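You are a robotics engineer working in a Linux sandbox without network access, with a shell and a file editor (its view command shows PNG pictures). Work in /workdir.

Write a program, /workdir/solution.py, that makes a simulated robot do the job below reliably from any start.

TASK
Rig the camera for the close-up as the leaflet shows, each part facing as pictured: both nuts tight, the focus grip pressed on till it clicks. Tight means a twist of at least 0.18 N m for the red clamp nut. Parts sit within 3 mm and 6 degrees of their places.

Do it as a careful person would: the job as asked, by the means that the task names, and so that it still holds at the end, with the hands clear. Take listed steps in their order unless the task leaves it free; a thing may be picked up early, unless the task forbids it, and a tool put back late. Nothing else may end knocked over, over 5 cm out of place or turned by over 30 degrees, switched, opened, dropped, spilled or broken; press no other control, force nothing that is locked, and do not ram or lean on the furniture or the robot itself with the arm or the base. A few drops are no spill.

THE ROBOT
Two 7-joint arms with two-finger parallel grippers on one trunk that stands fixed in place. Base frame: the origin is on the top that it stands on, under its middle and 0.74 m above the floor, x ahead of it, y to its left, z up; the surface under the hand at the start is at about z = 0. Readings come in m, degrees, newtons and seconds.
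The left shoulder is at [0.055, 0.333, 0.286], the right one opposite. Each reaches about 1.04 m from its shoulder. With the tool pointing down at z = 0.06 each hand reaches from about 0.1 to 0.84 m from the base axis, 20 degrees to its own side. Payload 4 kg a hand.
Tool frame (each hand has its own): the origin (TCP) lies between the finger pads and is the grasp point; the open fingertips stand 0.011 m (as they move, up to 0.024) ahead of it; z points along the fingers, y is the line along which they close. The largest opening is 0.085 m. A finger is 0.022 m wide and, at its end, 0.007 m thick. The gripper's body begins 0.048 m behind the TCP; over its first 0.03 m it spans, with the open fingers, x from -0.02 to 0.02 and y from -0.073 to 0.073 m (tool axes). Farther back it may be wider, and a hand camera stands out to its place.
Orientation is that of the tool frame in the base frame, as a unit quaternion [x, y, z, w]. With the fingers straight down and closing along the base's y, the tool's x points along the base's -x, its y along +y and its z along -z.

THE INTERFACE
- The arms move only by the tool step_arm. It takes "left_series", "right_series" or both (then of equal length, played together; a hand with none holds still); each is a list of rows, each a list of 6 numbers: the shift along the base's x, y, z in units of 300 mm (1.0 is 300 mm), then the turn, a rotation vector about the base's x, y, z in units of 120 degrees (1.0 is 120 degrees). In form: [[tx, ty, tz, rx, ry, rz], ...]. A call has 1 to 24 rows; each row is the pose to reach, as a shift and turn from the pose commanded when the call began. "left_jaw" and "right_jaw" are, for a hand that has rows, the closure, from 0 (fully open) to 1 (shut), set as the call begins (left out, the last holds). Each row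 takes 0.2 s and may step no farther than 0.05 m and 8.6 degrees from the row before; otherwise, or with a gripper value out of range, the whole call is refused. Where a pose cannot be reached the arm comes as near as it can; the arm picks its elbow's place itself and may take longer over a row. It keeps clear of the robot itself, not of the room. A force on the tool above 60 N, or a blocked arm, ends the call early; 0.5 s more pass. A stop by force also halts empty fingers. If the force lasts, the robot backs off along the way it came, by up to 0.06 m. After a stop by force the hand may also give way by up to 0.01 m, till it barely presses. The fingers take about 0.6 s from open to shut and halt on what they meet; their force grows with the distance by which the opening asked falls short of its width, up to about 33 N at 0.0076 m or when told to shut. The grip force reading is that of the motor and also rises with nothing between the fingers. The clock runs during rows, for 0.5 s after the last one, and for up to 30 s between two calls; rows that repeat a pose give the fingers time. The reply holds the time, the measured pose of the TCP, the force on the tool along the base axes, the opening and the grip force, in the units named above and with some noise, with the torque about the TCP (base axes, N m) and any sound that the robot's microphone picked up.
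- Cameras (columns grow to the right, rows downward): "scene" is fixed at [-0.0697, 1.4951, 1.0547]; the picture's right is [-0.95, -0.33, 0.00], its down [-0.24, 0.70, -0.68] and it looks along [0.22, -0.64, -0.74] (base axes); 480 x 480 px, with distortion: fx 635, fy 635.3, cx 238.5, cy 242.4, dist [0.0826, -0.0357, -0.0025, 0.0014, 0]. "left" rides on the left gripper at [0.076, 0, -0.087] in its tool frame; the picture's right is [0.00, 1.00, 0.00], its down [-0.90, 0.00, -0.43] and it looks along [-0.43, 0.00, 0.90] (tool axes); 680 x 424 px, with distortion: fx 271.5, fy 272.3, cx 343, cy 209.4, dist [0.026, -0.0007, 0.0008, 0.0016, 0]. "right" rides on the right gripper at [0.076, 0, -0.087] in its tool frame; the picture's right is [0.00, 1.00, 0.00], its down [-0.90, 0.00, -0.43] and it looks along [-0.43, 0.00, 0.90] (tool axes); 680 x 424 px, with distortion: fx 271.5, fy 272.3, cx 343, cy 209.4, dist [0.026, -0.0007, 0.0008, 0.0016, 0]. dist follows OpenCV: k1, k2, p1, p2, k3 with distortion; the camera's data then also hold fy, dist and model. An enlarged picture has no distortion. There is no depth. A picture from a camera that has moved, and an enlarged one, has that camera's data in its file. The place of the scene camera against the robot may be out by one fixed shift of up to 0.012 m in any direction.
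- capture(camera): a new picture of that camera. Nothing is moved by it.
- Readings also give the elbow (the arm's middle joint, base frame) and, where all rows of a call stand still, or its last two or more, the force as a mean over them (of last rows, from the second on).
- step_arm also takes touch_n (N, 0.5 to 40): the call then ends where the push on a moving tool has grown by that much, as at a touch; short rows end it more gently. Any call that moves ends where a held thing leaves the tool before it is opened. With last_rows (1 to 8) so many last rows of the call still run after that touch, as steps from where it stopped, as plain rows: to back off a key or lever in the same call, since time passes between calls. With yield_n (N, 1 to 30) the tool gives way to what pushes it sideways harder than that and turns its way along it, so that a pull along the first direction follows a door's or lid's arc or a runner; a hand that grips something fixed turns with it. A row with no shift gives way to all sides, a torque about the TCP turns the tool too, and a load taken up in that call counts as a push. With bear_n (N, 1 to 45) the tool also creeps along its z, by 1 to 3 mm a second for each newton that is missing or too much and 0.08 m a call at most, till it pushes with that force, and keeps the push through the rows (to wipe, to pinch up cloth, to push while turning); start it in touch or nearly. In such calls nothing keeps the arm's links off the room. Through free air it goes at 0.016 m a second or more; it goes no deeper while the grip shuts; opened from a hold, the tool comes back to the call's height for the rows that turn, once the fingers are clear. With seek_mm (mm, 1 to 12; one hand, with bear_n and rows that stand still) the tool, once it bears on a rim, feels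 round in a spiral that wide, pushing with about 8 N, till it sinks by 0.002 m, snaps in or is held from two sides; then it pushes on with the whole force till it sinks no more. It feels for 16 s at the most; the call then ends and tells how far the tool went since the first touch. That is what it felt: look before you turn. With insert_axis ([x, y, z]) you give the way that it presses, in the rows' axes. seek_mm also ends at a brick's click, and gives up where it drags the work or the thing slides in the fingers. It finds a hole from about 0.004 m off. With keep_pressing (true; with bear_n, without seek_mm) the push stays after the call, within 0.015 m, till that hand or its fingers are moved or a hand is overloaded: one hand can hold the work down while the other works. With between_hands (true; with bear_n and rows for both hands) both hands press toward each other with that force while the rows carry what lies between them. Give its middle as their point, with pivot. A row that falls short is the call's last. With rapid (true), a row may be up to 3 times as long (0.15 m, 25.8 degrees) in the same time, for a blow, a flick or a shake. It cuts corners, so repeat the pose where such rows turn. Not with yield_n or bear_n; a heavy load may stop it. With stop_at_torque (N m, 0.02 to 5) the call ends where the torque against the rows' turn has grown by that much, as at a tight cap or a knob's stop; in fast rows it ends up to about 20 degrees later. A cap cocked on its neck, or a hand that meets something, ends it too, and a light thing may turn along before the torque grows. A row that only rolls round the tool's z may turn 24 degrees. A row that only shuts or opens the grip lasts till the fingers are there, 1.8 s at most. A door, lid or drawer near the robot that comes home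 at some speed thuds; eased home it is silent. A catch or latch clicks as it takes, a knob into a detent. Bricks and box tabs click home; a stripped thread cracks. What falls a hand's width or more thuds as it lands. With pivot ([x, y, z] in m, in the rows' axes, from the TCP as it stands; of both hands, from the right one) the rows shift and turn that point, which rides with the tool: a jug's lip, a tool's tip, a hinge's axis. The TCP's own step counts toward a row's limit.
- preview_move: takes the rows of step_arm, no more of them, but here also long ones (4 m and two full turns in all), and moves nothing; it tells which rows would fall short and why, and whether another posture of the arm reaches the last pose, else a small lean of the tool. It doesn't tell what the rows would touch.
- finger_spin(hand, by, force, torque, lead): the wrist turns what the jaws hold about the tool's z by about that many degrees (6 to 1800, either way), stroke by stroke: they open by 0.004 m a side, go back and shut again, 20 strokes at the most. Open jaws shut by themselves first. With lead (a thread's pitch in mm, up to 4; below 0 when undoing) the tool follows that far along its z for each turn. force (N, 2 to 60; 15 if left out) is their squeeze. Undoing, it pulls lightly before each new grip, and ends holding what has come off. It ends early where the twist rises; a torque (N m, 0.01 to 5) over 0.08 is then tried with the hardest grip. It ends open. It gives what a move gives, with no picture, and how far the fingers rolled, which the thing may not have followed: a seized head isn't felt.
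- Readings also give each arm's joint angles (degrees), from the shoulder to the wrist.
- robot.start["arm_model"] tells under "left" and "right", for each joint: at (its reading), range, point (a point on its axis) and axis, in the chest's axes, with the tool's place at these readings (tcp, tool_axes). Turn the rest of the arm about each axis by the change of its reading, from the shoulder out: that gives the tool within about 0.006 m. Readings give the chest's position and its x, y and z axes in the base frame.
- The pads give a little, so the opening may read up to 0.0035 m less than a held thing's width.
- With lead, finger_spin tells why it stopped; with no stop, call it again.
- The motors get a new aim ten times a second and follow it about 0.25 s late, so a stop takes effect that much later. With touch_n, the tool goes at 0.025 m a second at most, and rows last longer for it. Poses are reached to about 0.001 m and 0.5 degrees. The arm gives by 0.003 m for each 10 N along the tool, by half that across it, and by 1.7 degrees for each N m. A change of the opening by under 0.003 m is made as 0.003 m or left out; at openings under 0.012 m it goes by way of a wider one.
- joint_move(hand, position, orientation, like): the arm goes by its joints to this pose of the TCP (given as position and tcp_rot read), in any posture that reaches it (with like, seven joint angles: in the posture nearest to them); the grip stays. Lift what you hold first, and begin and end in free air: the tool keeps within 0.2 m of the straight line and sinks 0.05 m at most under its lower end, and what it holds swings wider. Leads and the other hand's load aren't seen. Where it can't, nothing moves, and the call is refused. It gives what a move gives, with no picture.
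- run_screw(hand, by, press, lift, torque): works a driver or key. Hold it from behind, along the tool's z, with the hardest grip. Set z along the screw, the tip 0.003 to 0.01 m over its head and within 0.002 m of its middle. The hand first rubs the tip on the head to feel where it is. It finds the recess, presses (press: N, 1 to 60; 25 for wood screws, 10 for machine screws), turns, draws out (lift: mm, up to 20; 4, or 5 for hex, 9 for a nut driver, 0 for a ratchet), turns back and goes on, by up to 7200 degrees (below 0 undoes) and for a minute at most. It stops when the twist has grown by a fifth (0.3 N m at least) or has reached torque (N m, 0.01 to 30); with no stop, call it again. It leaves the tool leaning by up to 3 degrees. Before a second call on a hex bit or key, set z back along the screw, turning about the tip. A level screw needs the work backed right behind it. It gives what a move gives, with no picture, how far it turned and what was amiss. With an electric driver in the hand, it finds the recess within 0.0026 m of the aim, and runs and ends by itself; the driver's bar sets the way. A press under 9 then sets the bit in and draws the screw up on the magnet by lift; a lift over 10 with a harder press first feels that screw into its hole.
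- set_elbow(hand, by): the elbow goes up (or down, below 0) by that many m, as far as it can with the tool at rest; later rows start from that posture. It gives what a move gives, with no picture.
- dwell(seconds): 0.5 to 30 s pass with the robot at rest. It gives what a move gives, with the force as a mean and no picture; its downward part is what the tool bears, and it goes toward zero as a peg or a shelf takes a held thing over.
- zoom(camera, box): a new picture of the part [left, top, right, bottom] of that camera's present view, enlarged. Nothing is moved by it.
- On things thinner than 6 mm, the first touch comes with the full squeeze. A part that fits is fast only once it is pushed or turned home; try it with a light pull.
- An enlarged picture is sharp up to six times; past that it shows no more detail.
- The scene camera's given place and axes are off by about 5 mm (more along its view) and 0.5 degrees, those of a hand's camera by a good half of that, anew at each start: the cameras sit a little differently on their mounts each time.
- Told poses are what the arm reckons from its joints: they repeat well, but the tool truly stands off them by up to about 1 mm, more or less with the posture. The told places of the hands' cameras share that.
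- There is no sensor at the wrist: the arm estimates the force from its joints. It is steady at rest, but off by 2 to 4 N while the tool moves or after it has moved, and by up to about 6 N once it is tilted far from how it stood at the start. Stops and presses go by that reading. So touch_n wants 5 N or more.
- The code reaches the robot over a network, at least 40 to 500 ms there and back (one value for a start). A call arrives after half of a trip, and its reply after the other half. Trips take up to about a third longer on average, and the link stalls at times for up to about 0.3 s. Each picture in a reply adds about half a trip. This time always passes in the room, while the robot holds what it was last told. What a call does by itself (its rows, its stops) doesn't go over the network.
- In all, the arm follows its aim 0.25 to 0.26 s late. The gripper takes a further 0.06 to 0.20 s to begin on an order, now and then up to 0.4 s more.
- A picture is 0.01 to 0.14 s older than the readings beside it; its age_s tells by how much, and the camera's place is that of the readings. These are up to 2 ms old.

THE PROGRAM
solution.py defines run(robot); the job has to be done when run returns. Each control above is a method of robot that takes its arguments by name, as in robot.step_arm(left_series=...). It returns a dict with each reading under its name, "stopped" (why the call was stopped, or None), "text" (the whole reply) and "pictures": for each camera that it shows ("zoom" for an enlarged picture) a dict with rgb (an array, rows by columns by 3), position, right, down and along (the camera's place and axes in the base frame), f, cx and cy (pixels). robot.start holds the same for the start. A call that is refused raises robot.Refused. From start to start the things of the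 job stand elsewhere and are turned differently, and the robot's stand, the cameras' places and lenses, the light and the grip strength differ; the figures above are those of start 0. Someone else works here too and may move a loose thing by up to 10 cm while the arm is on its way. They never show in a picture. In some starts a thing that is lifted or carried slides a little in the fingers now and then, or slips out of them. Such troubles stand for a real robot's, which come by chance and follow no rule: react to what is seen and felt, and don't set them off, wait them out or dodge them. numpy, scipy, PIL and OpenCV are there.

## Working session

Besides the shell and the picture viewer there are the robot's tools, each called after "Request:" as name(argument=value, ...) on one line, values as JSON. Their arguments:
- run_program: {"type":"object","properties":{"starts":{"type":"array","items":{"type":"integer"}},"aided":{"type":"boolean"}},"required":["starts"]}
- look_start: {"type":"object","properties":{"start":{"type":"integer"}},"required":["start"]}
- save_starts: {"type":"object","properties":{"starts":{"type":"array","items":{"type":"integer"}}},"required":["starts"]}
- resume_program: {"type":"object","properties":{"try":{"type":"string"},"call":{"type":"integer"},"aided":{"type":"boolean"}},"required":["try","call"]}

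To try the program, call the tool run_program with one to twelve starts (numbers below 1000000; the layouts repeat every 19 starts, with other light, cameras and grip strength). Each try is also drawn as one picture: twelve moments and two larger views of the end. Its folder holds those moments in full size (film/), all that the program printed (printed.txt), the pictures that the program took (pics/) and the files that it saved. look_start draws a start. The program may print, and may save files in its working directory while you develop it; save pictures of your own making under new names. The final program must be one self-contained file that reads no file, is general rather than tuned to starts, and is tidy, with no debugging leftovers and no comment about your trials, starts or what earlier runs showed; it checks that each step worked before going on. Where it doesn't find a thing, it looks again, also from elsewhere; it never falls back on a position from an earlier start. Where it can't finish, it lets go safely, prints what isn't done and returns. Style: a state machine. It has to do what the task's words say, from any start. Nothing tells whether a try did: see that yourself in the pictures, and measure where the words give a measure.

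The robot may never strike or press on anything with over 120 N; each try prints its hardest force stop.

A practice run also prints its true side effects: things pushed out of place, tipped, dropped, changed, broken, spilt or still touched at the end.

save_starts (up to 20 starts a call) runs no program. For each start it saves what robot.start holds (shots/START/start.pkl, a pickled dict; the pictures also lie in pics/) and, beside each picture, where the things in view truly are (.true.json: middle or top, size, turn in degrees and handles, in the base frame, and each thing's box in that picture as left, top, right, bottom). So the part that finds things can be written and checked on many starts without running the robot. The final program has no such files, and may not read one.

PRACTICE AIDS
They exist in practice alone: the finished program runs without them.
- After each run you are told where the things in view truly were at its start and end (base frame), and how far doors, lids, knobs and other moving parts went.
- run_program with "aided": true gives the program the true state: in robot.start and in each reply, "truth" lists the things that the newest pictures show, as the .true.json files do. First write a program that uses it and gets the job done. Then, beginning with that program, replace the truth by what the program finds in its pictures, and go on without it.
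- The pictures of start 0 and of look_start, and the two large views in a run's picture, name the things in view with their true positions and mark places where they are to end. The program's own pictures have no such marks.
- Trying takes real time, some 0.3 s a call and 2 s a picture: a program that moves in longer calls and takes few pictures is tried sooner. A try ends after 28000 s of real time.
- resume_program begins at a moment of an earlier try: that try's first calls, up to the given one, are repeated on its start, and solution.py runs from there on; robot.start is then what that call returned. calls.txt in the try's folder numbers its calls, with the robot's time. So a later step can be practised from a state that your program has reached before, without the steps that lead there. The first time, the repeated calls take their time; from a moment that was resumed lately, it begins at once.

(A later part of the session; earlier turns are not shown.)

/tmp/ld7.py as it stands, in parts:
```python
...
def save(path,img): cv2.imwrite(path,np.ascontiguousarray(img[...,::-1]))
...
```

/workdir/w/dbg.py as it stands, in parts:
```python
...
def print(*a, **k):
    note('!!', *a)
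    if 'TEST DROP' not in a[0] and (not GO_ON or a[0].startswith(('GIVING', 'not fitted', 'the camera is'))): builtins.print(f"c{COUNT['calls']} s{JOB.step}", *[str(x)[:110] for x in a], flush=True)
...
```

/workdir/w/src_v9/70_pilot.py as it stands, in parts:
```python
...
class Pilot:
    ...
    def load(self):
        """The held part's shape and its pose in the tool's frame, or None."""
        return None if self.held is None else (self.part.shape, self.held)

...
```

View /workdir/runs/031_start112/film.png

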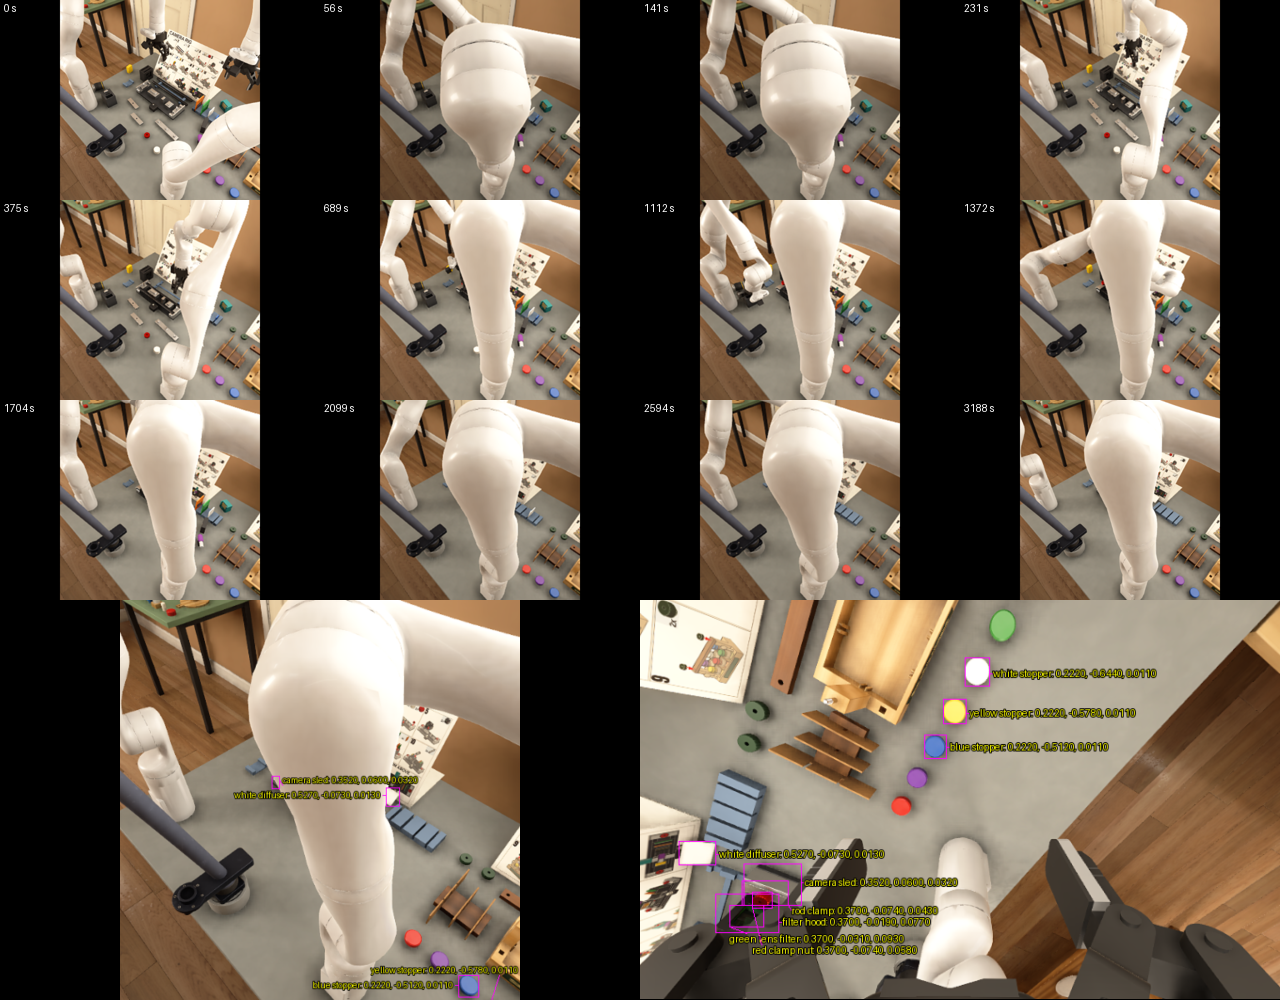

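```bash
cd /workdir; ls runs/031_start112 runs/031_start112/pics | head -30; wc -l runs/031_start112/calls.txt; head -5 runs/031_start112/calls.txt | cut -c1-300; cat runs/031_start112/printed.txt | cut -c1-200
```

```text
runs/031_start112:
calls.txt
film
film.png
pics
printed.txt
solution.py

runs/031_start112/pics:
000_left.json
000_left.png
000_right.json
000_right.png
000_scene.json
000_scene.png
007_zoom.json
007_zoom.png
010_zoom.json
010_zoom.png
012_zoom.json
012_zoom.png
015_zoom.json
015_zoom.png
017_zoom.json
017_zoom.png
022_zoom.json
022_zoom.png
025_zoom.json
025_zoom.png
028_zoom.json
1161 runs/031_start112/calls.txt
1 0.8 s step_arm
2 2.3 s step_arm
3 3.5 s step_arm
4 8.4 s step_arm
5 11.7 s step_arm
carry: the left arm stopped: stopped in row 4 (left hand): the held thing left the tool; the commanded pose is now the measured one
retry: the lens does not go in
retry: the lens does not go in
grasp: the left arm stopped: stopped in row 5 (left hand): the held thing left the tool; the commanded pose is now the measured one
align: the left arm stopped: stopped in row 3 (left hand): the held thing left the tool; the commanded pose is now the measured one
examine: the diffuser sits askew
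inspect: the diffuser is not where it was
examine: the diffuser is not on its seat
grasp: the fingers did not close on the diffuser
grasp: the fingers did not close on the diffuser
inspect: the diffuser is not where it was
inspect: the diffuser is not where it was
inspect: the diffuser is not where it was
inspect: the diffuser is not where it was
inspect: the diffuser is not where it was
not fitted: diffuser
```

```bash
cd /workdir && ls runs/031_start112/pics/*.png | wc -l; ls runs/031_start112/pics/*.png | sed 's/.*\///' | tr '\n' ' ' | cut -c1-100; python3 - <<'EOF'
import json,glob
fs=sorted(glob.glob('/workdir/runs/031_start112/pics/*zoom.json'),key=lambda f:int(f.split('/')[-1].split('_')[0]))
print(open(fs[5]).read()[:700])
out=[]
for f in fs:
    n=int(f.split('/')[-1].split('_')[0]); d=json.load(open(f))
    if n>330: out.append(f"{n}:{','.join(str(round(v*1e3)) for v in d['position'])}")
print(' '.join(out))
EOF
cat w/mont.py
```

```text
380
000_left.png 000_right.png 000_scene.png 007_zoom.png 010_zoom.png 012_zoom.png 015_zoom.png 017_zoo
{"position": [0.5609, -0.02, 0.4737], "right": [-0.5748, -0.8182, 0.0051], "down": [-0.8036, 0.5657, 0.1847], "along": [-0.1539, 0.102, -0.9828], "f": 276.0, "cx": 344.4, "cy": 209.4, "age_s": 0.087}
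332:297,-96,236 335:416,-134,236 337:411,-9,236 359:304,-111,247 361:55,-158,197 365:56,-157,117 369:302,118,199 370:302,118,199 373:302,119,165 376:302,117,148 379:302,118,228 384:302,116,223 386:281,250,211 389:132,99,156 393:140,145,92 397:370,229,172 398:370,229,172 401:370,227,149 406:369,228,148 411:369,228,147 414:368,228,131 417:368,275,194 419:445,104,278 421:211,522,196 424:329,350,131 428:286,366,68 431:372,-76,206 432:372,-76,206 435:372,-75,189 440:371,-75,130 443:371,-74,187 448:371,-80,120 451:372,-80,169 457:372,-81,119 460:371,-80,168 465:371,-81,117 468:371,-81,166 473:371,-82,116 476:371,-80,167 481:370,-80,117 484:372,-80,167 489:370,-78,117 493:371,-80,166 498:371,-82,117 501:371,-79,167 506:371,-81,116 509:370,-79,166 514:370,-80,140 519:370,-79,140 524:371,-79,141 529:370,-80,141 535:370,-79,154 536:370,-79,154 540:371,-79,140 545:371,-80,140 550:371,-79,140 555:371,-79,140 560:371,-79,140 565:370,-80,139 570:370,-79,140 575:370,-80,140 580:370,-80,140 585:371,-79,139 590:371,-79,140 596:370,-79,139 601:370,-79,140 606:370,-79,140 613:289,366,48 616:290,367,34 621:289,367,34 626:290,367,36 631:290,366,35 636:289,366,36 642:211,522,197 645:214,390,222 648:218,519,204 650:339,335,111 654:288,352,53 659:115,-151,180 662:115,-152,166 668:95,-174,236 670:170,-153,206 674:170,-141,125 677:371,118,263 678:371,118,263 681:370,119,243 686:370,118,177 689:370,119,257 694:482,-183,219 696:562,-256,217 700:562,-259,137 703:448,111,270 704:448,111,270 707:448,111,251 710:448,112,228 713:449,111,308 719:494,412,222 721:432,326,226 725:433,326,147 730:370,207,292 731:370,208,292 734:369,206,263 737:370,208,227 740:369,208,306 743:453,190,236 745:566,265,237 749:550,265,158 753:276,-18,304 754:276,-18,304 757:276,-16,213 760:277,-16,197 763:261,-15,275 765:371,-94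,275 767:486,-215,245 769:561,-137,267 773:560,-138,186 776:446,-7,328 777:446,-7,328 780:446,-7,305 785:446,-6,233 788:446,-7,314 790:486,-256,243 792:561,-179,266 796:561,-179,186 799:447,-31,333 800:447,-32,333 803:447,-32,305 807:447,-32,233 810:447,-32,313 812:325,-117,210 814:242,-216,196 818:241,-215,116 821:473,92,267 822:473,93,268 825:473,92,243 828:474,92,227 831:475,92,307 833:370,14,322 836:366,-336,218 838:258,-338,202 842:256,-338,124 846:369,164,282 847:369,164,282 850:368,164,270 853:369,163,254 856:369,162,333 860:601,-225,233 862:668,-275,210 866:667,-277,129 869:430,164,315 870:430,163,315 873:430,165,279 876:429,166,267 879:429,164,347 882:507,85,346 888:427,-311,223 890:468,-212,220 894:469,-213,141 898:309,162,328 899:309,162,328 902:309,162,286 905:310,161,275 908:310,160,355 911:486,-296,231 913:561,-218,241 917:561,-219,160 921:411,-243,287 923:531,-279,288 925:525,-154,288 929:290,14,377 931:408,9,378 933:392,126,378 937:307,67,299 939:432,67,300 941:390,186,299 944:290,15,380 946:407,8,380 948:393,125,380 950:484,-297,235 952:371,-242,225 954:484,-298,246 956:522,-244,267 960:539,-237,189 963:482,76,366 964:483,76,366 969:368,31,361 972:494,31,361 974:449,148,361 977:290,14,394 979:408,9,393 981:393,125,394 984:307,69,299 986:432,68,299 988:389,185,299 991:291,15,394 993:407,9,395 995:392,125,394 998:308,68,300 1000:433,68,300 1002:389,185,300 1004:536,29,357 1006:389,-134,304 1008:395,-15,287 1010:520,-22,288 1012:482,98,288 1016:433,49,219 1018:493,-19,246 1020:510,101,296 1023:398,-74,218 1025:564,-15,179 1028:424,117,246 1036:388,-31,286 1038:515,-40,286 1040:481,80,287 1043:424,-62,245 1045:428,19,213 1048:424,-61,246 1050:528,-22,196 1054:527,-22,114 1057:242,-137,133 1060:242,-137,119 1066:163,-213,200 1069:262,-137,198 1073:204,-137,140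 1078:429,212,266 1079:429,212,266 1082:428,210,251 1086:429,210,206 1089:429,268,262 1092:368,29,361 1094:493,30,361 1096:450,147,362 1099:367,29,287 1102:493,29,288 1104:450,146,288 1107:520,-135,257 1109:533,-59,222 1111:522,-136,257 1113:533,-61,221 1123:524,16,256 1125:430,-61,204 1138:521,-148,256 1140:483,-72,219 1142:524,-153,229 1144:429,-62,228 1146:459,-114,287 1148:583,-128,288 1150:552,-6,288 1153:581,-40,425 1155:599,-67,446 1157:546,-114,448 1160:503,-85,288 1162:638,-114,328 1164:600,5,328 1166:669,3,385 1168:604,96,389 1171:622,-5,428 1173:690,52,426 1175:618,-25,432 1177:656,-12,443 1179:677,12,409 1181:616,125,397 1184:487,-86,258 1186:602,8,297 1188:530,100,274 1191:393,316,458 1193:629,257,471 1195:286,85,458 1197:506,-40,474 1199:171,-137,458 1201:412,-223,257 1203:532,-258,258 1205:524,-134,258 1207:586,-74,219 1209:508,-149,222 1211:618,-81,299 1213:510,115,184 1218:475,-116,288 1220:600,-128,288 1222:568,-7,288 1224:648,-20,403 1226:552,88,396
import sys,glob
from PIL import Image
out=sys.argv[1]; cols=int(sys.argv[2]); sc=float(sys.argv[3]); fs=sys.argv[4:]
ims=[Image.open(f).convert('RGB') for f in fs]
w=int(max(i.width for i in ims)*sc); h=int(max(i.height for i in ims)*sc)
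W=Image.new('RGB',(w*cols,h*((len(ims)+cols-1)//cols)))
for j,i in enumerate(ims): W.paste(i.resize((int(i.width*sc),int(i.height*sc)),Image.LANCZOS),((j%cols)*w,(j//cols)*h))
W.save(out)
```

```bash
cd /workdir && cat > w/mp.py <<'EOF'
import sys,glob
from PIL import Image, ImageDraw
# mp.py RUN cols cell n1 n2 ... : labelled montage of a run's own pictures
run=sys.argv[1]; cols=int(sys.argv[2]); cell=int(sys.argv[3]); ns=sys.argv[4:]
h=int(cell*0.72)
W=Image.new('RGB',(cell*cols,h*((len(ns)+cols-1)//cols)))
for j,n in enumerate(ns):
    i=Image.open(glob.glob(f'/workdir/runs/{run}/pics/{int(n):03d}_*.png')[0]).convert('RGB'); s=min(cell/i.width,h/i.height)
    i=i.resize((int(i.width*s),int(i.height*s)),Image.LANCZOS); ImageDraw.Draw(i).text((3,3),n,fill=(255,0,255))
    W.paste(i,((j%cols)*cell,(j//cols)*h))
W.save('/tmp/m.png')
EOF
python3 w/mp.py 031_start112 4 400 879 882 905 908 921 923 925 929 931 933 937 939 941 944 946 948
```

```text
(no output)
```

View /tmp/m.png

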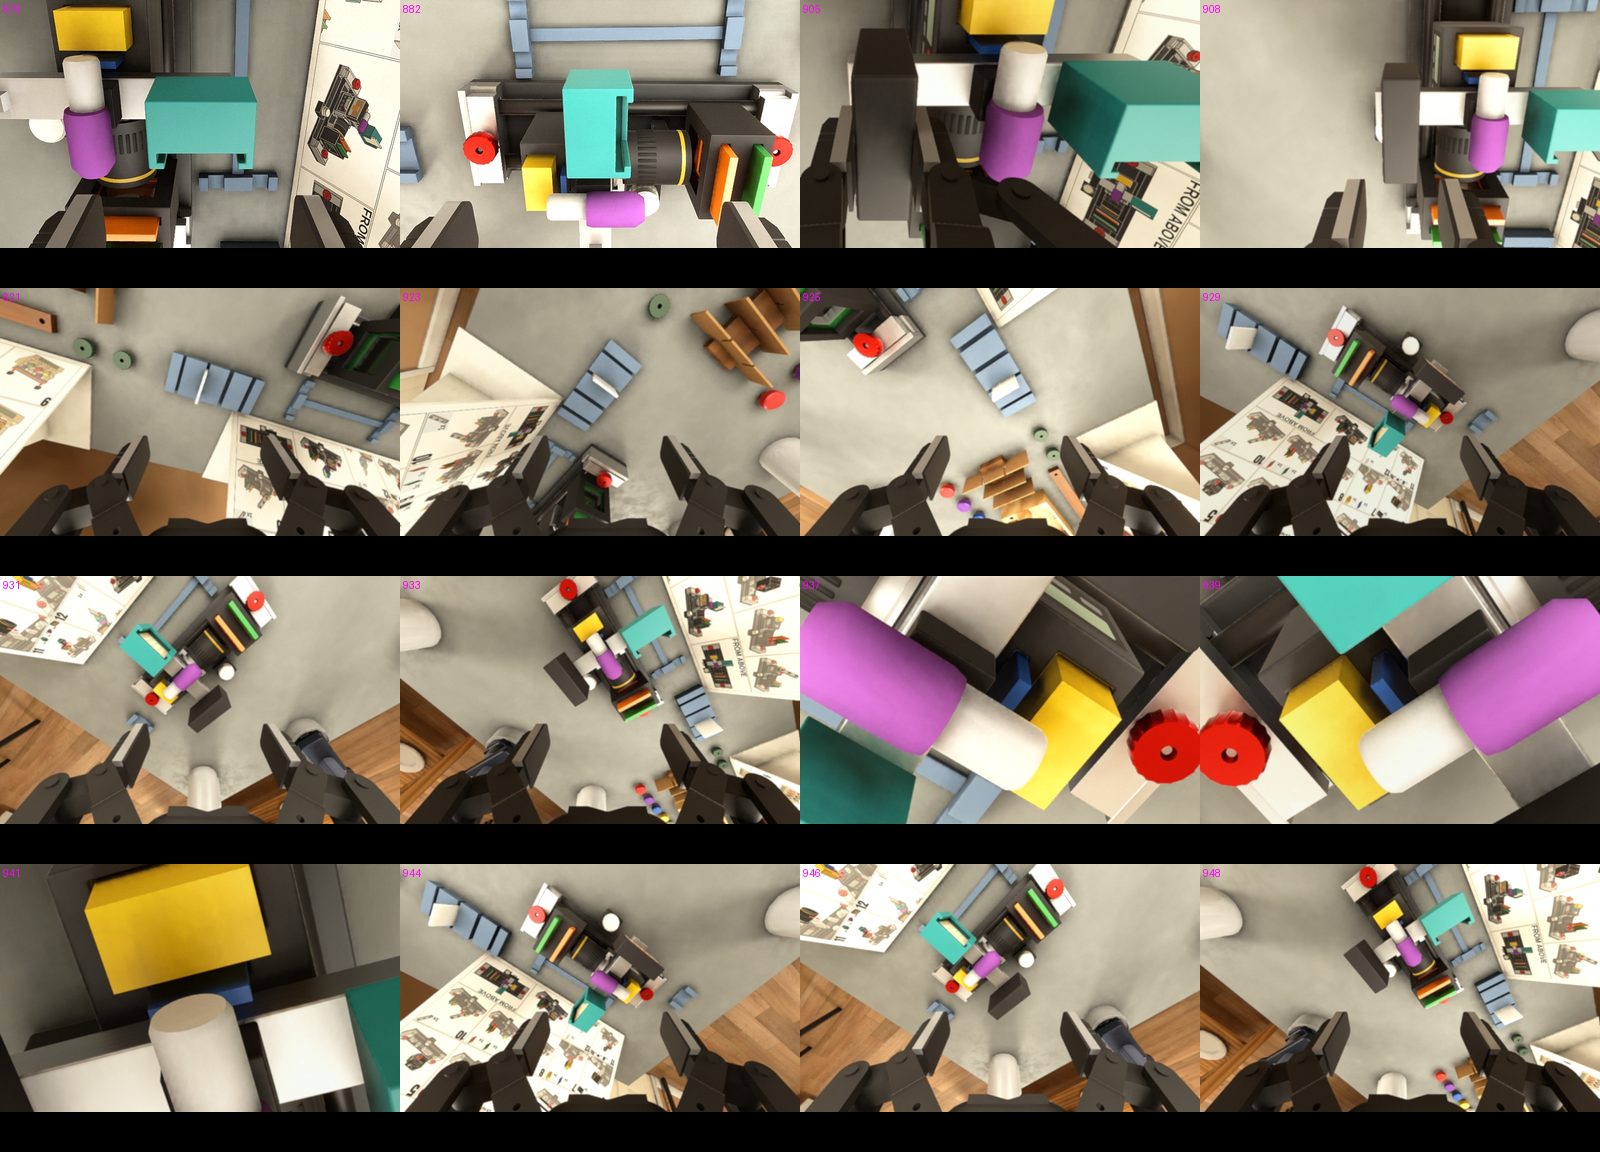

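```bash
cd /workdir && python3 w/mp.py 031_start112 4 400 960 963 964 969 972 974 981 993 995 998 1004 1006 1008 1010 1012 1016
```

```text
(no output)
```

View /tmp/m.png

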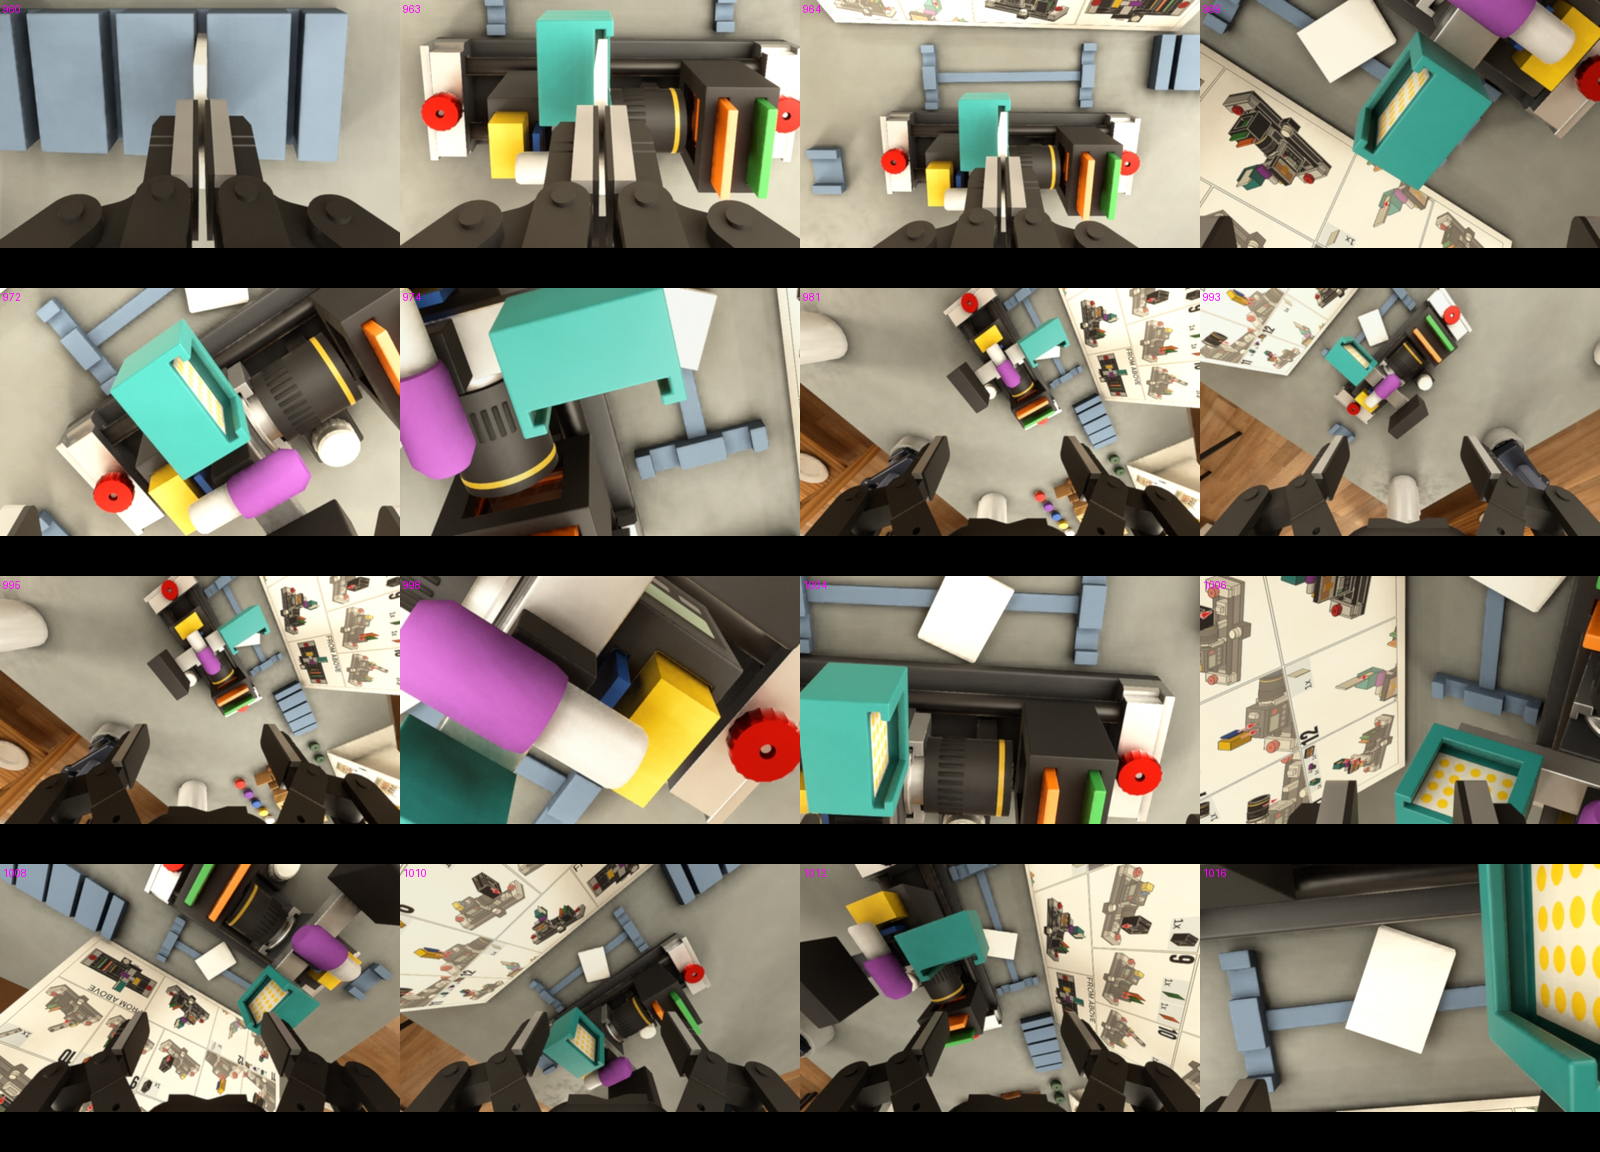

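```bash
cd /workdir && python3 w/mp.py 031_start112 4 400 1050 1054 1057 1060 1069 1073 1078 1079 1082 1086 1089 1092 1094 1096 1099 1102
```

```text
(no output)
```

View /tmp/m.png

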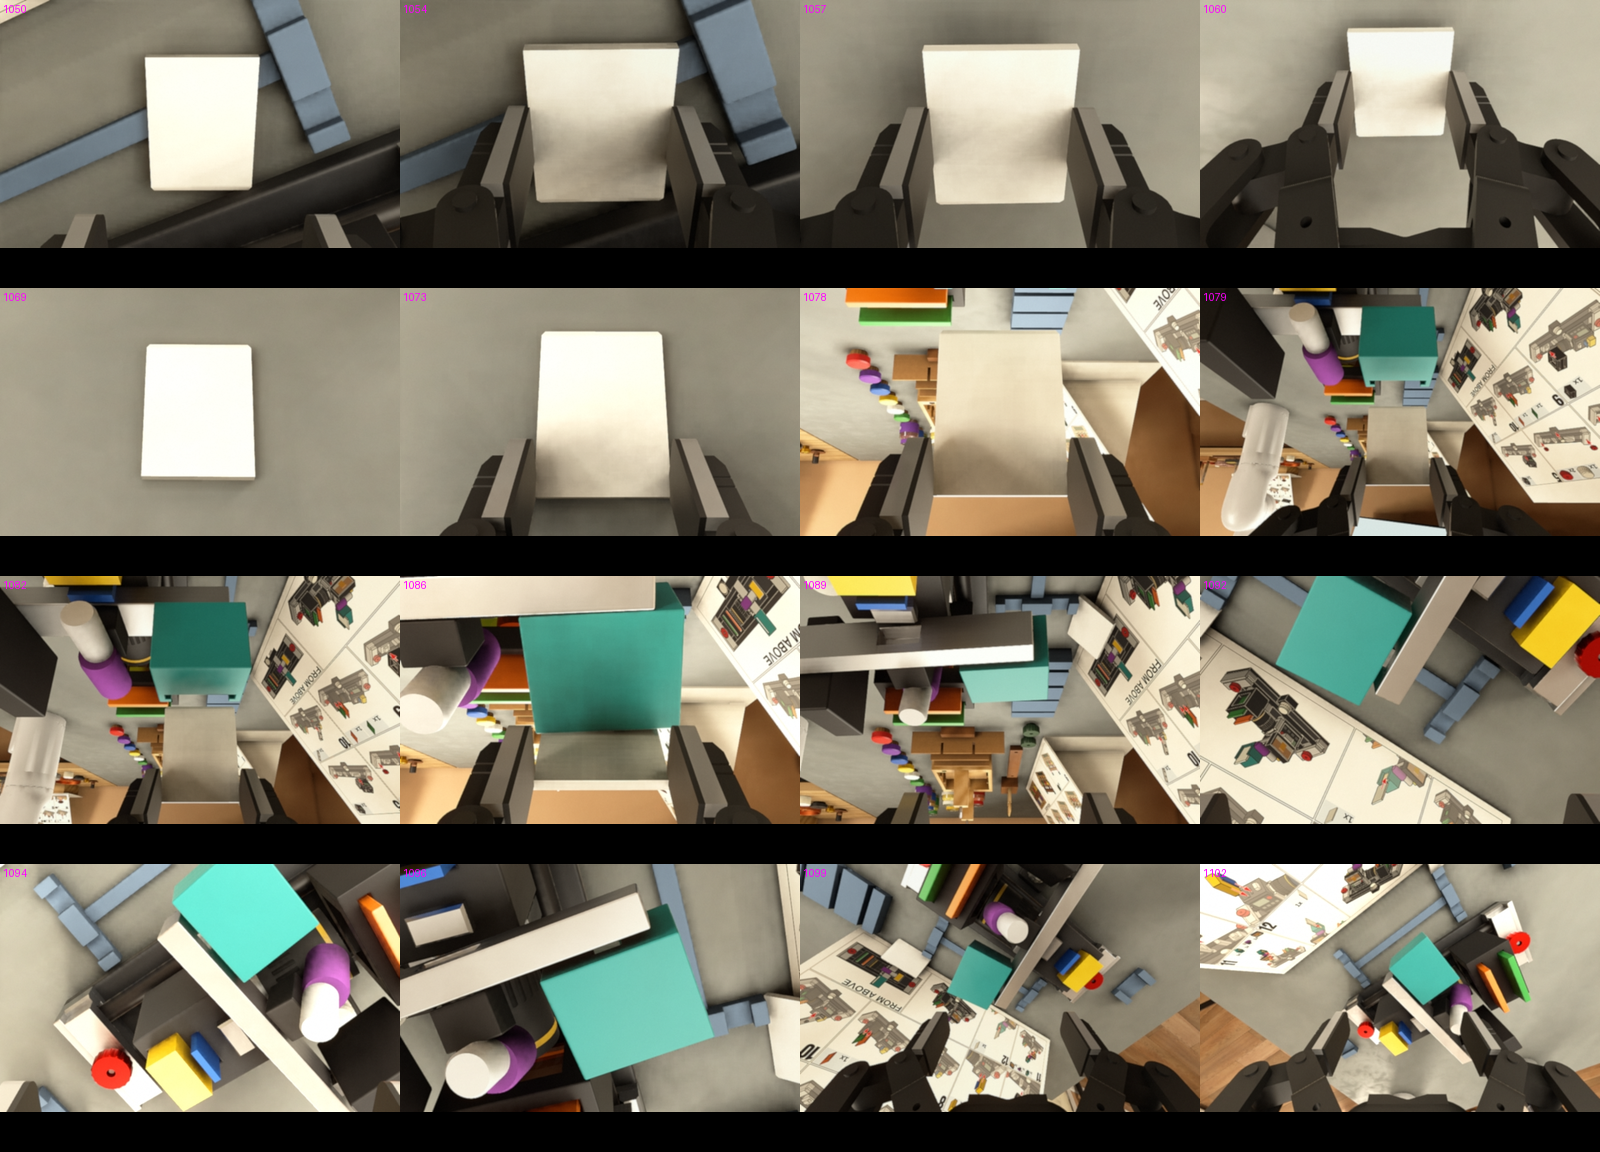

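```bash
cd /workdir && cat w/src/70_pilot.py
```

```text
# ---------------------------------------------------------------- moving and measuring

SURVEY_HEIGHT = 0.36
FIRST_STOPS = ((0.3, 60, 0), (0.55, 35, 12), (0.3, 10, 0), (0.55, -2, 12), (0.3, -35, 0))
MORE_STOPS = ((0.56, -35, 15), (0.68, -55, 25), (0.45, -68, 0), (0.53, 70, 12), (0.3, 100, 0))
TOUCH = 7.0

# How freely a fit may move a thing that is expected to be so.
ASSEMBLED = slack(1.5, 1.5, 0.5, 0.15, 0.15, 0.6)
MEASURED = slack(0.3, 0.3, 0.1, 0.2, 0.2, 0.4)
SEATED = slack(0.8, 0.8, 3, 1.5, 1.5, 1.5)
TIPPING = slack(0.3, 0.3, 2, 3, 3, 0.4)
GRIPPED = slack(2, 0.5, 0.4, 0.3, 0.7, 0.5)
CARRIED = slack(0.3, 0.3, 0.8, 0.3, 1.2, 0.4)

# How a part may slide between the pads: down and aside (mm), round (degrees), the fit's freedom, and the doubt of it.
SLIDES = ([(down, 0, 0, slack(0.3, 0.3, 2, 0.3, 1, 0.4), 1.07) for down in (2.5, 5, 7.5, 10, 13, -3)]
          + [(0, aside, 0, slack(3, 0.3, 1, 0.3, 1, 0.4), 1.14) for aside in (-6, -3, 3, 6)]
          + [(down, 0, angle, slack(0.3, 0.3, 2, 0.3, 5, 0.4), 1.14)
             for down in (0, 4) for angle in (-12, -7, -3, 3, 7, 12)])


class Pilot:
    """Moves one arm at a time while the other rests, and measures things with its camera."""

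    def __init__(self, robot):
        self.link = Link(robot)
        self.arms = [Arm(self.link, side) for side in ('left', 'right')]
        self.bench = Bench([arm.shoulder for arm in self.arms])
        self.planner = Planner(self.bench, self.arms)
        self.part, self.held = None, None

    def load(self):
        """The held part's shape and its pose in the tool's frame, or None."""
        return None if self.held is None else (self.part.shape, self.held)

    def obstacles(self, *without):
        return self.bench.solids(*without, *([] if self.held is None else [self.part]))

    def follow(self, poses, width=None, **options):
        stopped = self.arm.play(poses, width, **options)
        if stopped:
            raise Setback(f'the {self.arm.side} arm stopped: {stopped}')

    def line(self, goal, pace=0.03, width=None, **options):
        """A straight move; pace is the length of a row."""
        self.follow(between(self.arm.aim, goal, pace), width, **options)

    def way_to(self, goal, opening=FULL_OPENING):
        """Poses that lead to the goal, if need be by the arm's rest pose; None if there is no free way."""
        def route(start, end):
            width = opening if self.held is None else self.arm.width
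            return self.planner.route(self.arm, start, end, width, self.obstacles(), self.load())

        direct, rest = route(self.arm.aim, goal), self.planner.rests[self.arm]
        legs = [direct] if direct else [route(self.arm.aim, rest), route(rest, goal)]
        return sum(legs, []) if all(legs) else None

    def reach(self, goal, opening=FULL_OPENING):
        """Goes to the goal with the held part, or else at this opening; tells whether there was a free way."""
        poses = goal is not None and self.way_to(goal, opening)
        if poses:
            self.follow(poses, opening if self.held is None else None)
            self.arm.raise_elbow()
        return bool(poses)

    def travel(self, goal, opening=FULL_OPENING):
        if not self.reach(goal, opening):
            raise Setback('there is no free way')

    def rest_pose(self, arm):
        """Folded and high: the left arm turned aside, the right one no farther than the kit needs."""
        if arm.side == 'left':
            return arm.at_polar(0.3, 100, SURVEY_HEIGHT, 280)
        aside = self.bench.sled.frame[1, 3] - 0.62 - arm.shoulder[1]
        bearing = math.degrees(math.asin(np.clip(aside / 0.27, -0.87, 0.77)))
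        return arm.at_polar(0.27, bearing, SURVEY_HEIGHT, bearing + 180)

    def park(self):
        self.travel(self.planner.rests[self.arm])

    def use(self, arm):
        if arm is not self.arm:
            self.park()
            self.arm = arm
        if arm.is_twisted():
            with suppress(Setback):
                self.park()
            if arm.tool[2, 3] < SURVEY_HEIGHT - 0.02:
                self.line(raised(arm.aim, SURVEY_HEIGHT - arm.tool[2, 3]))
            arm.untwist(self.planner.rests[arm])

    def use_eye(self, place):
        """Takes the left arm, whose camera is the better known, if it can look down on the place."""
        left = self.arms[0]
        self.use(left if left.posture(tool_pose(place + UP * 0.15, 180)) else self.arm)

    def fold(self):
        """Raises both hands and draws the right one in, before anything is known of the table."""
        for self.arm in self.arms[::-1]:
            place = self.arm.polar(self.arm.tool)
            place[2] = SURVEY_HEIGHT
            self.line(self.arm.at_polar(*place), 0.04, FULL_OPENING)
            if self.arm.side == 'right':
                self.line(self.arm.at_polar(0.27, *place[1:]), 0.04)
            self.planner.rests[self.arm] = self.arm.tool

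    def make_room(self):
        """Turns the right arm out of the kit's part of the table."""
        left, right = self.arms
        self.arm = right
        self.follow(right.swing(right.tool, self.rest_pose(right)))
        right.raise_elbow()
        self.arm = left
        self.planner.rests = {arm: self.rest_pose(arm) for arm in self.arms}

    def look(self, points=None, margin=0.012):
        view = self.arm.look(points, margin)
        view.blockers += self.bench.robot
        return view

    def look_at(self, thing, margin=0.012):
        return self.look(apply(thing.frame, thing.shape.corners), margin)

    def near_pads(self, frame):
        """The part's corners at this pose, as far as they lie near the pads."""
        return np.clip(apply(frame, self.part.shape.corners), *(self.arm.tool[:3, 3] + side for side in both(0.09)))

    def hide_load(self, view):
        """Counts the held part among what blocks the view."""
        if self.held is not None:
            view.blockers.append((self.part.shape, view.tool @ self.held))
        return view

    def look_across(self, thing, tool, margin):
        """A picture of the thing with the hand turned a quarter from this pose, as a list of one or none."""
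        roll = (self.arm.posture(tool) or [np.zeros(7)])[0][6] * self.arm.sign
        side = self.planner.vantage(self.arm, thing.centre, 0.11, yaw_and_lean(tool)[0] + math.copysign(90, roll),
                                    self.obstacles())
        return [self.look_at(thing, margin)] if self.reach(side) else []

    def tour(self, stops, turned=0):
        """Whole pictures from high stops (radius, bearing, lean) of the left arm that lie over the kit."""
        self.use(self.arms[0])
        views = []
        for radius, bearing, lean in stops:
            tool = self.arm.at_polar(radius, bearing, SURVEY_HEIGHT + 0.01, bearing + 180 + turned, 0, lean)
            over_kit = all(-0.4 < tool[1, 3] - sled.frame[1, 3] < 0.5 for sled in self.bench.all_of('sled'))
            if over_kit and self.planner.reaches(self.arm, tool) and self.reach(tool):
                views.append(self.look())
        return views

    def circle(self, target, distance, turns, points=None, margin=0.012):
        """Pictures of a place with the hand turned by each of the angles from its middle roll."""
        yaw, views = self.arm.polar(shift(target))[1] + 180, []
        for angle in turns:
            tool = self.planner.vantage(self.arm, target, distance, yaw + angle, self.obstacles(), self.load())
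            if self.reach(tool):
                views.append(self.hide_load(self.look(points, margin)))
        return views

    def calibrate_on(self, thing, earlier=()):
        """Finds how the camera sits on the hand, from pictures all round a thing."""
        height = self.bench.top_of(thing) - thing.centre[2]
        points = thing.centre + np.clip(apply(thing.frame, thing.shape.corners) - thing.centre, -0.08, 0.08)
        views = self.circle(thing.centre, height + 0.06, (-135, -45, 45, 135), points)
        views += self.circle(thing.centre, height + 0.17, (90, -90), points)
        if len(views) >= 3:
            frame, self.arm.correction = calibrate(
                self.bench.pieces(thing), thing.frame, views + list(earlier), self.arm.correction, 8 * MM,
                self.obstacles(*self.bench.family(thing)))
            thing.put(frame, thing.host)
            self.arm.calibrated = thing is self.bench.sled

    def refit(self, thing, views, reach, freedom, *without):
        """Fits a thing with all that is mounted on it; gives its pose and the share of its edges that were found."""
        members = [member for member in self.bench.family(thing) if member not in without]
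        pieces = [(member.shape, inverse(thing.frame) @ member.frame) for member in members]
        others = self.obstacles(*members)
        frame = fit(pieces, thing.frame, views, reach, freedom, others)
        found = edges_of(pieces, frame, views, MM, others)
        return frame, np.concatenate([edges.matched for edges in found]).mean() if found else 0.0

    def measure_sled(self, views, reach, *without):
        """Follows the sled where it has shifted a little; tells whether it was made out."""
        sled = self.bench.sled
        frame, share = self.refit(sled, views, reach, ASSEMBLED, *without)
        note('sled', share, difference(sled.frame, frame) * 1e3)
        if share > 0.4:
            sled.put(frame)
        return share > 0.4

    def find_sled(self):
        """Looks for the sled round the place where it last stood."""
        sled = self.bench.sled
        before, middle = sled.frame, sled.frame[:2, 3]
        views = self.circle(sled.centre, self.bench.top_of(sled) + 0.15, (-80, 0, 80))
        guesses = Sweep(views, middle - 0.14, middle + 0.14, 0.17).search(sled.shape, np.eye(4), 360, 3)
        matches = []
        for guess in [before] + [frame for _, frame in guesses]:
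            sled.put(guess)
            matches.append(self.refit(sled, views, 8 * MM, ON_TABLE))
        frame, share = max(matches, key=lambda match: match[1])
        note('find sled', share, difference(before, frame) * 1e3)
        sled.put(frame if share > 0.35 else before)
        if share <= 0.35:
            raise Setback('the sled is not in sight')

    def fit_load(self, view, held, reach, freedom):
        """Fits the held part, which turns about the pads; its pose is given and returned in the tool's frame."""
        pads = pose(z=fingertip(self.arm.width) - 8 * MM)
        pieces = [(self.part.shape, inverse(pads) @ held)]
        frame = fit(pieces, view.tool @ pads, [view], reach, freedom, self.obstacles(self.part), view.tool[:3, :3])
        return inverse(view.tool) @ frame @ inverse(pads) @ held

    def judge_load(self, view, held):
        return judge(self.part.shape, view.tool @ held, [view], self.obstacles(self.part))

    def rate_load(self, view, held):
        """How well a picture bears out a pose in the hand, with weight on the edges that a slide would move."""
        edges = find_edges(view, self.part.shape, view.tool @ held, MM, self.obstacles(self.part))
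        if edges is None:
            return 0.0
        telling, verdict = np.abs(edges.normals @ view.tool[:3, 1]) < 0.7, self.judge_load(view, held)
        return (verdict.edges + edges.matched[telling].sum() / (telling.sum() + 1)) * (0.3 + 0.7 * verdict.colours)

    def track_load(self, view):
        """The held part's pose in the tool's frame, where it may have slid; of a rod no end is in view."""
        best = self.fit_load(view, self.held, 1.5 * MM, CARRIED)
        rating, pads = self.rate_load(view, best), UP * (fingertip(self.arm.width) - 8 * MM)
        for down, aside, angle, freedom, doubt in SLIDES if self.part.kind != 'rod' else ():
            slide = shift((-view.tool[2, :3] * [down, 0, down] + [aside, 0, 0]) * MM)
            held = self.fit_load(view, swivelled(slide @ self.held, pads, (0, 1, 0), angle), 2.5 * MM, freedom)
            rival = self.rate_load(view, held) / doubt
            if rival > rating:
                best, rating = held, rival
        note('load', self.judge_load(view, best), rating, (best[:3, 3] - self.held[:3, 3]) * 1e3, np.degrees(difference(self.held, best)[3:]))
        return best

    def is_tipped(self, bar, view):
        """Whether the bar has been pushed askew over an edge of the camera."""
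        before, level = bar.frame, self.refit(bar, [view], 1.5 * MM, MEASURED)[1]
        fits = []
        for angle in (-3, 3, -6, 6, -9, 9):
            edge = apply(before, (0, -math.copysign(bar.host.shape.high[1], angle), 0))
            bar.put(swivelled(before, edge, before[:3, 0], angle), bar.host)
            fits.append(self.refit(bar, [view], 2.5 * MM, TIPPING))
        bar.put(before, bar.host)
        frame, share = max(fits, key=lambda pair: pair[1])
        note('bar', level, share, apart(before, frame))
        return level < 0.4 or apart(before, frame)[1] > 2.2 and share > level + 0.1

    def appraise(self, part, goal, views):
        """The verdict on a part that was left at its goal, and its pose: on its seat, or perched on the guides."""
        shape, others, guide = part.shape, self.obstacles(part), KINDS[part.kind].guide * MM
        starts = [raised(goal, guide * share) for share in (0.25, 0.5, 1)]
        for axis, sign in product((1,) if part.kind in ('rod', 'lens') else (0, 1), (-1, 1)):
            angle = min(math.degrees(guide / 1.5 / (shape.high - shape.low)[1 - axis]), 12)
            starts.append(raised(goal, min(guide / 3, 8 * MM)) @ turn(np.eye(3)[axis], sign * angle))
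        frames = [fit(alone(shape), goal, views, 3 * MM, SEATED, others)]
        frames += [fit(alone(shape), start, views, 5 * MM, ASKEW, others) for start in starts]
        seated, *rivals = [(judge(shape, frame, views, others), frame) for frame in frames]
        rival = max(rivals, key=lambda match: match[0].score)
        note('appraise', seated[0], (inverse(goal) @ seated[1])[:3, 3] * 1e3, rival[0], (inverse(goal) @ rival[1])[:3, 3] * 1e3, apart(goal, rival[1])[1])
        return rival if rival[0].edges > seated[0].edges + 0.1 and rival[0].score > seated[0].score else seated
```

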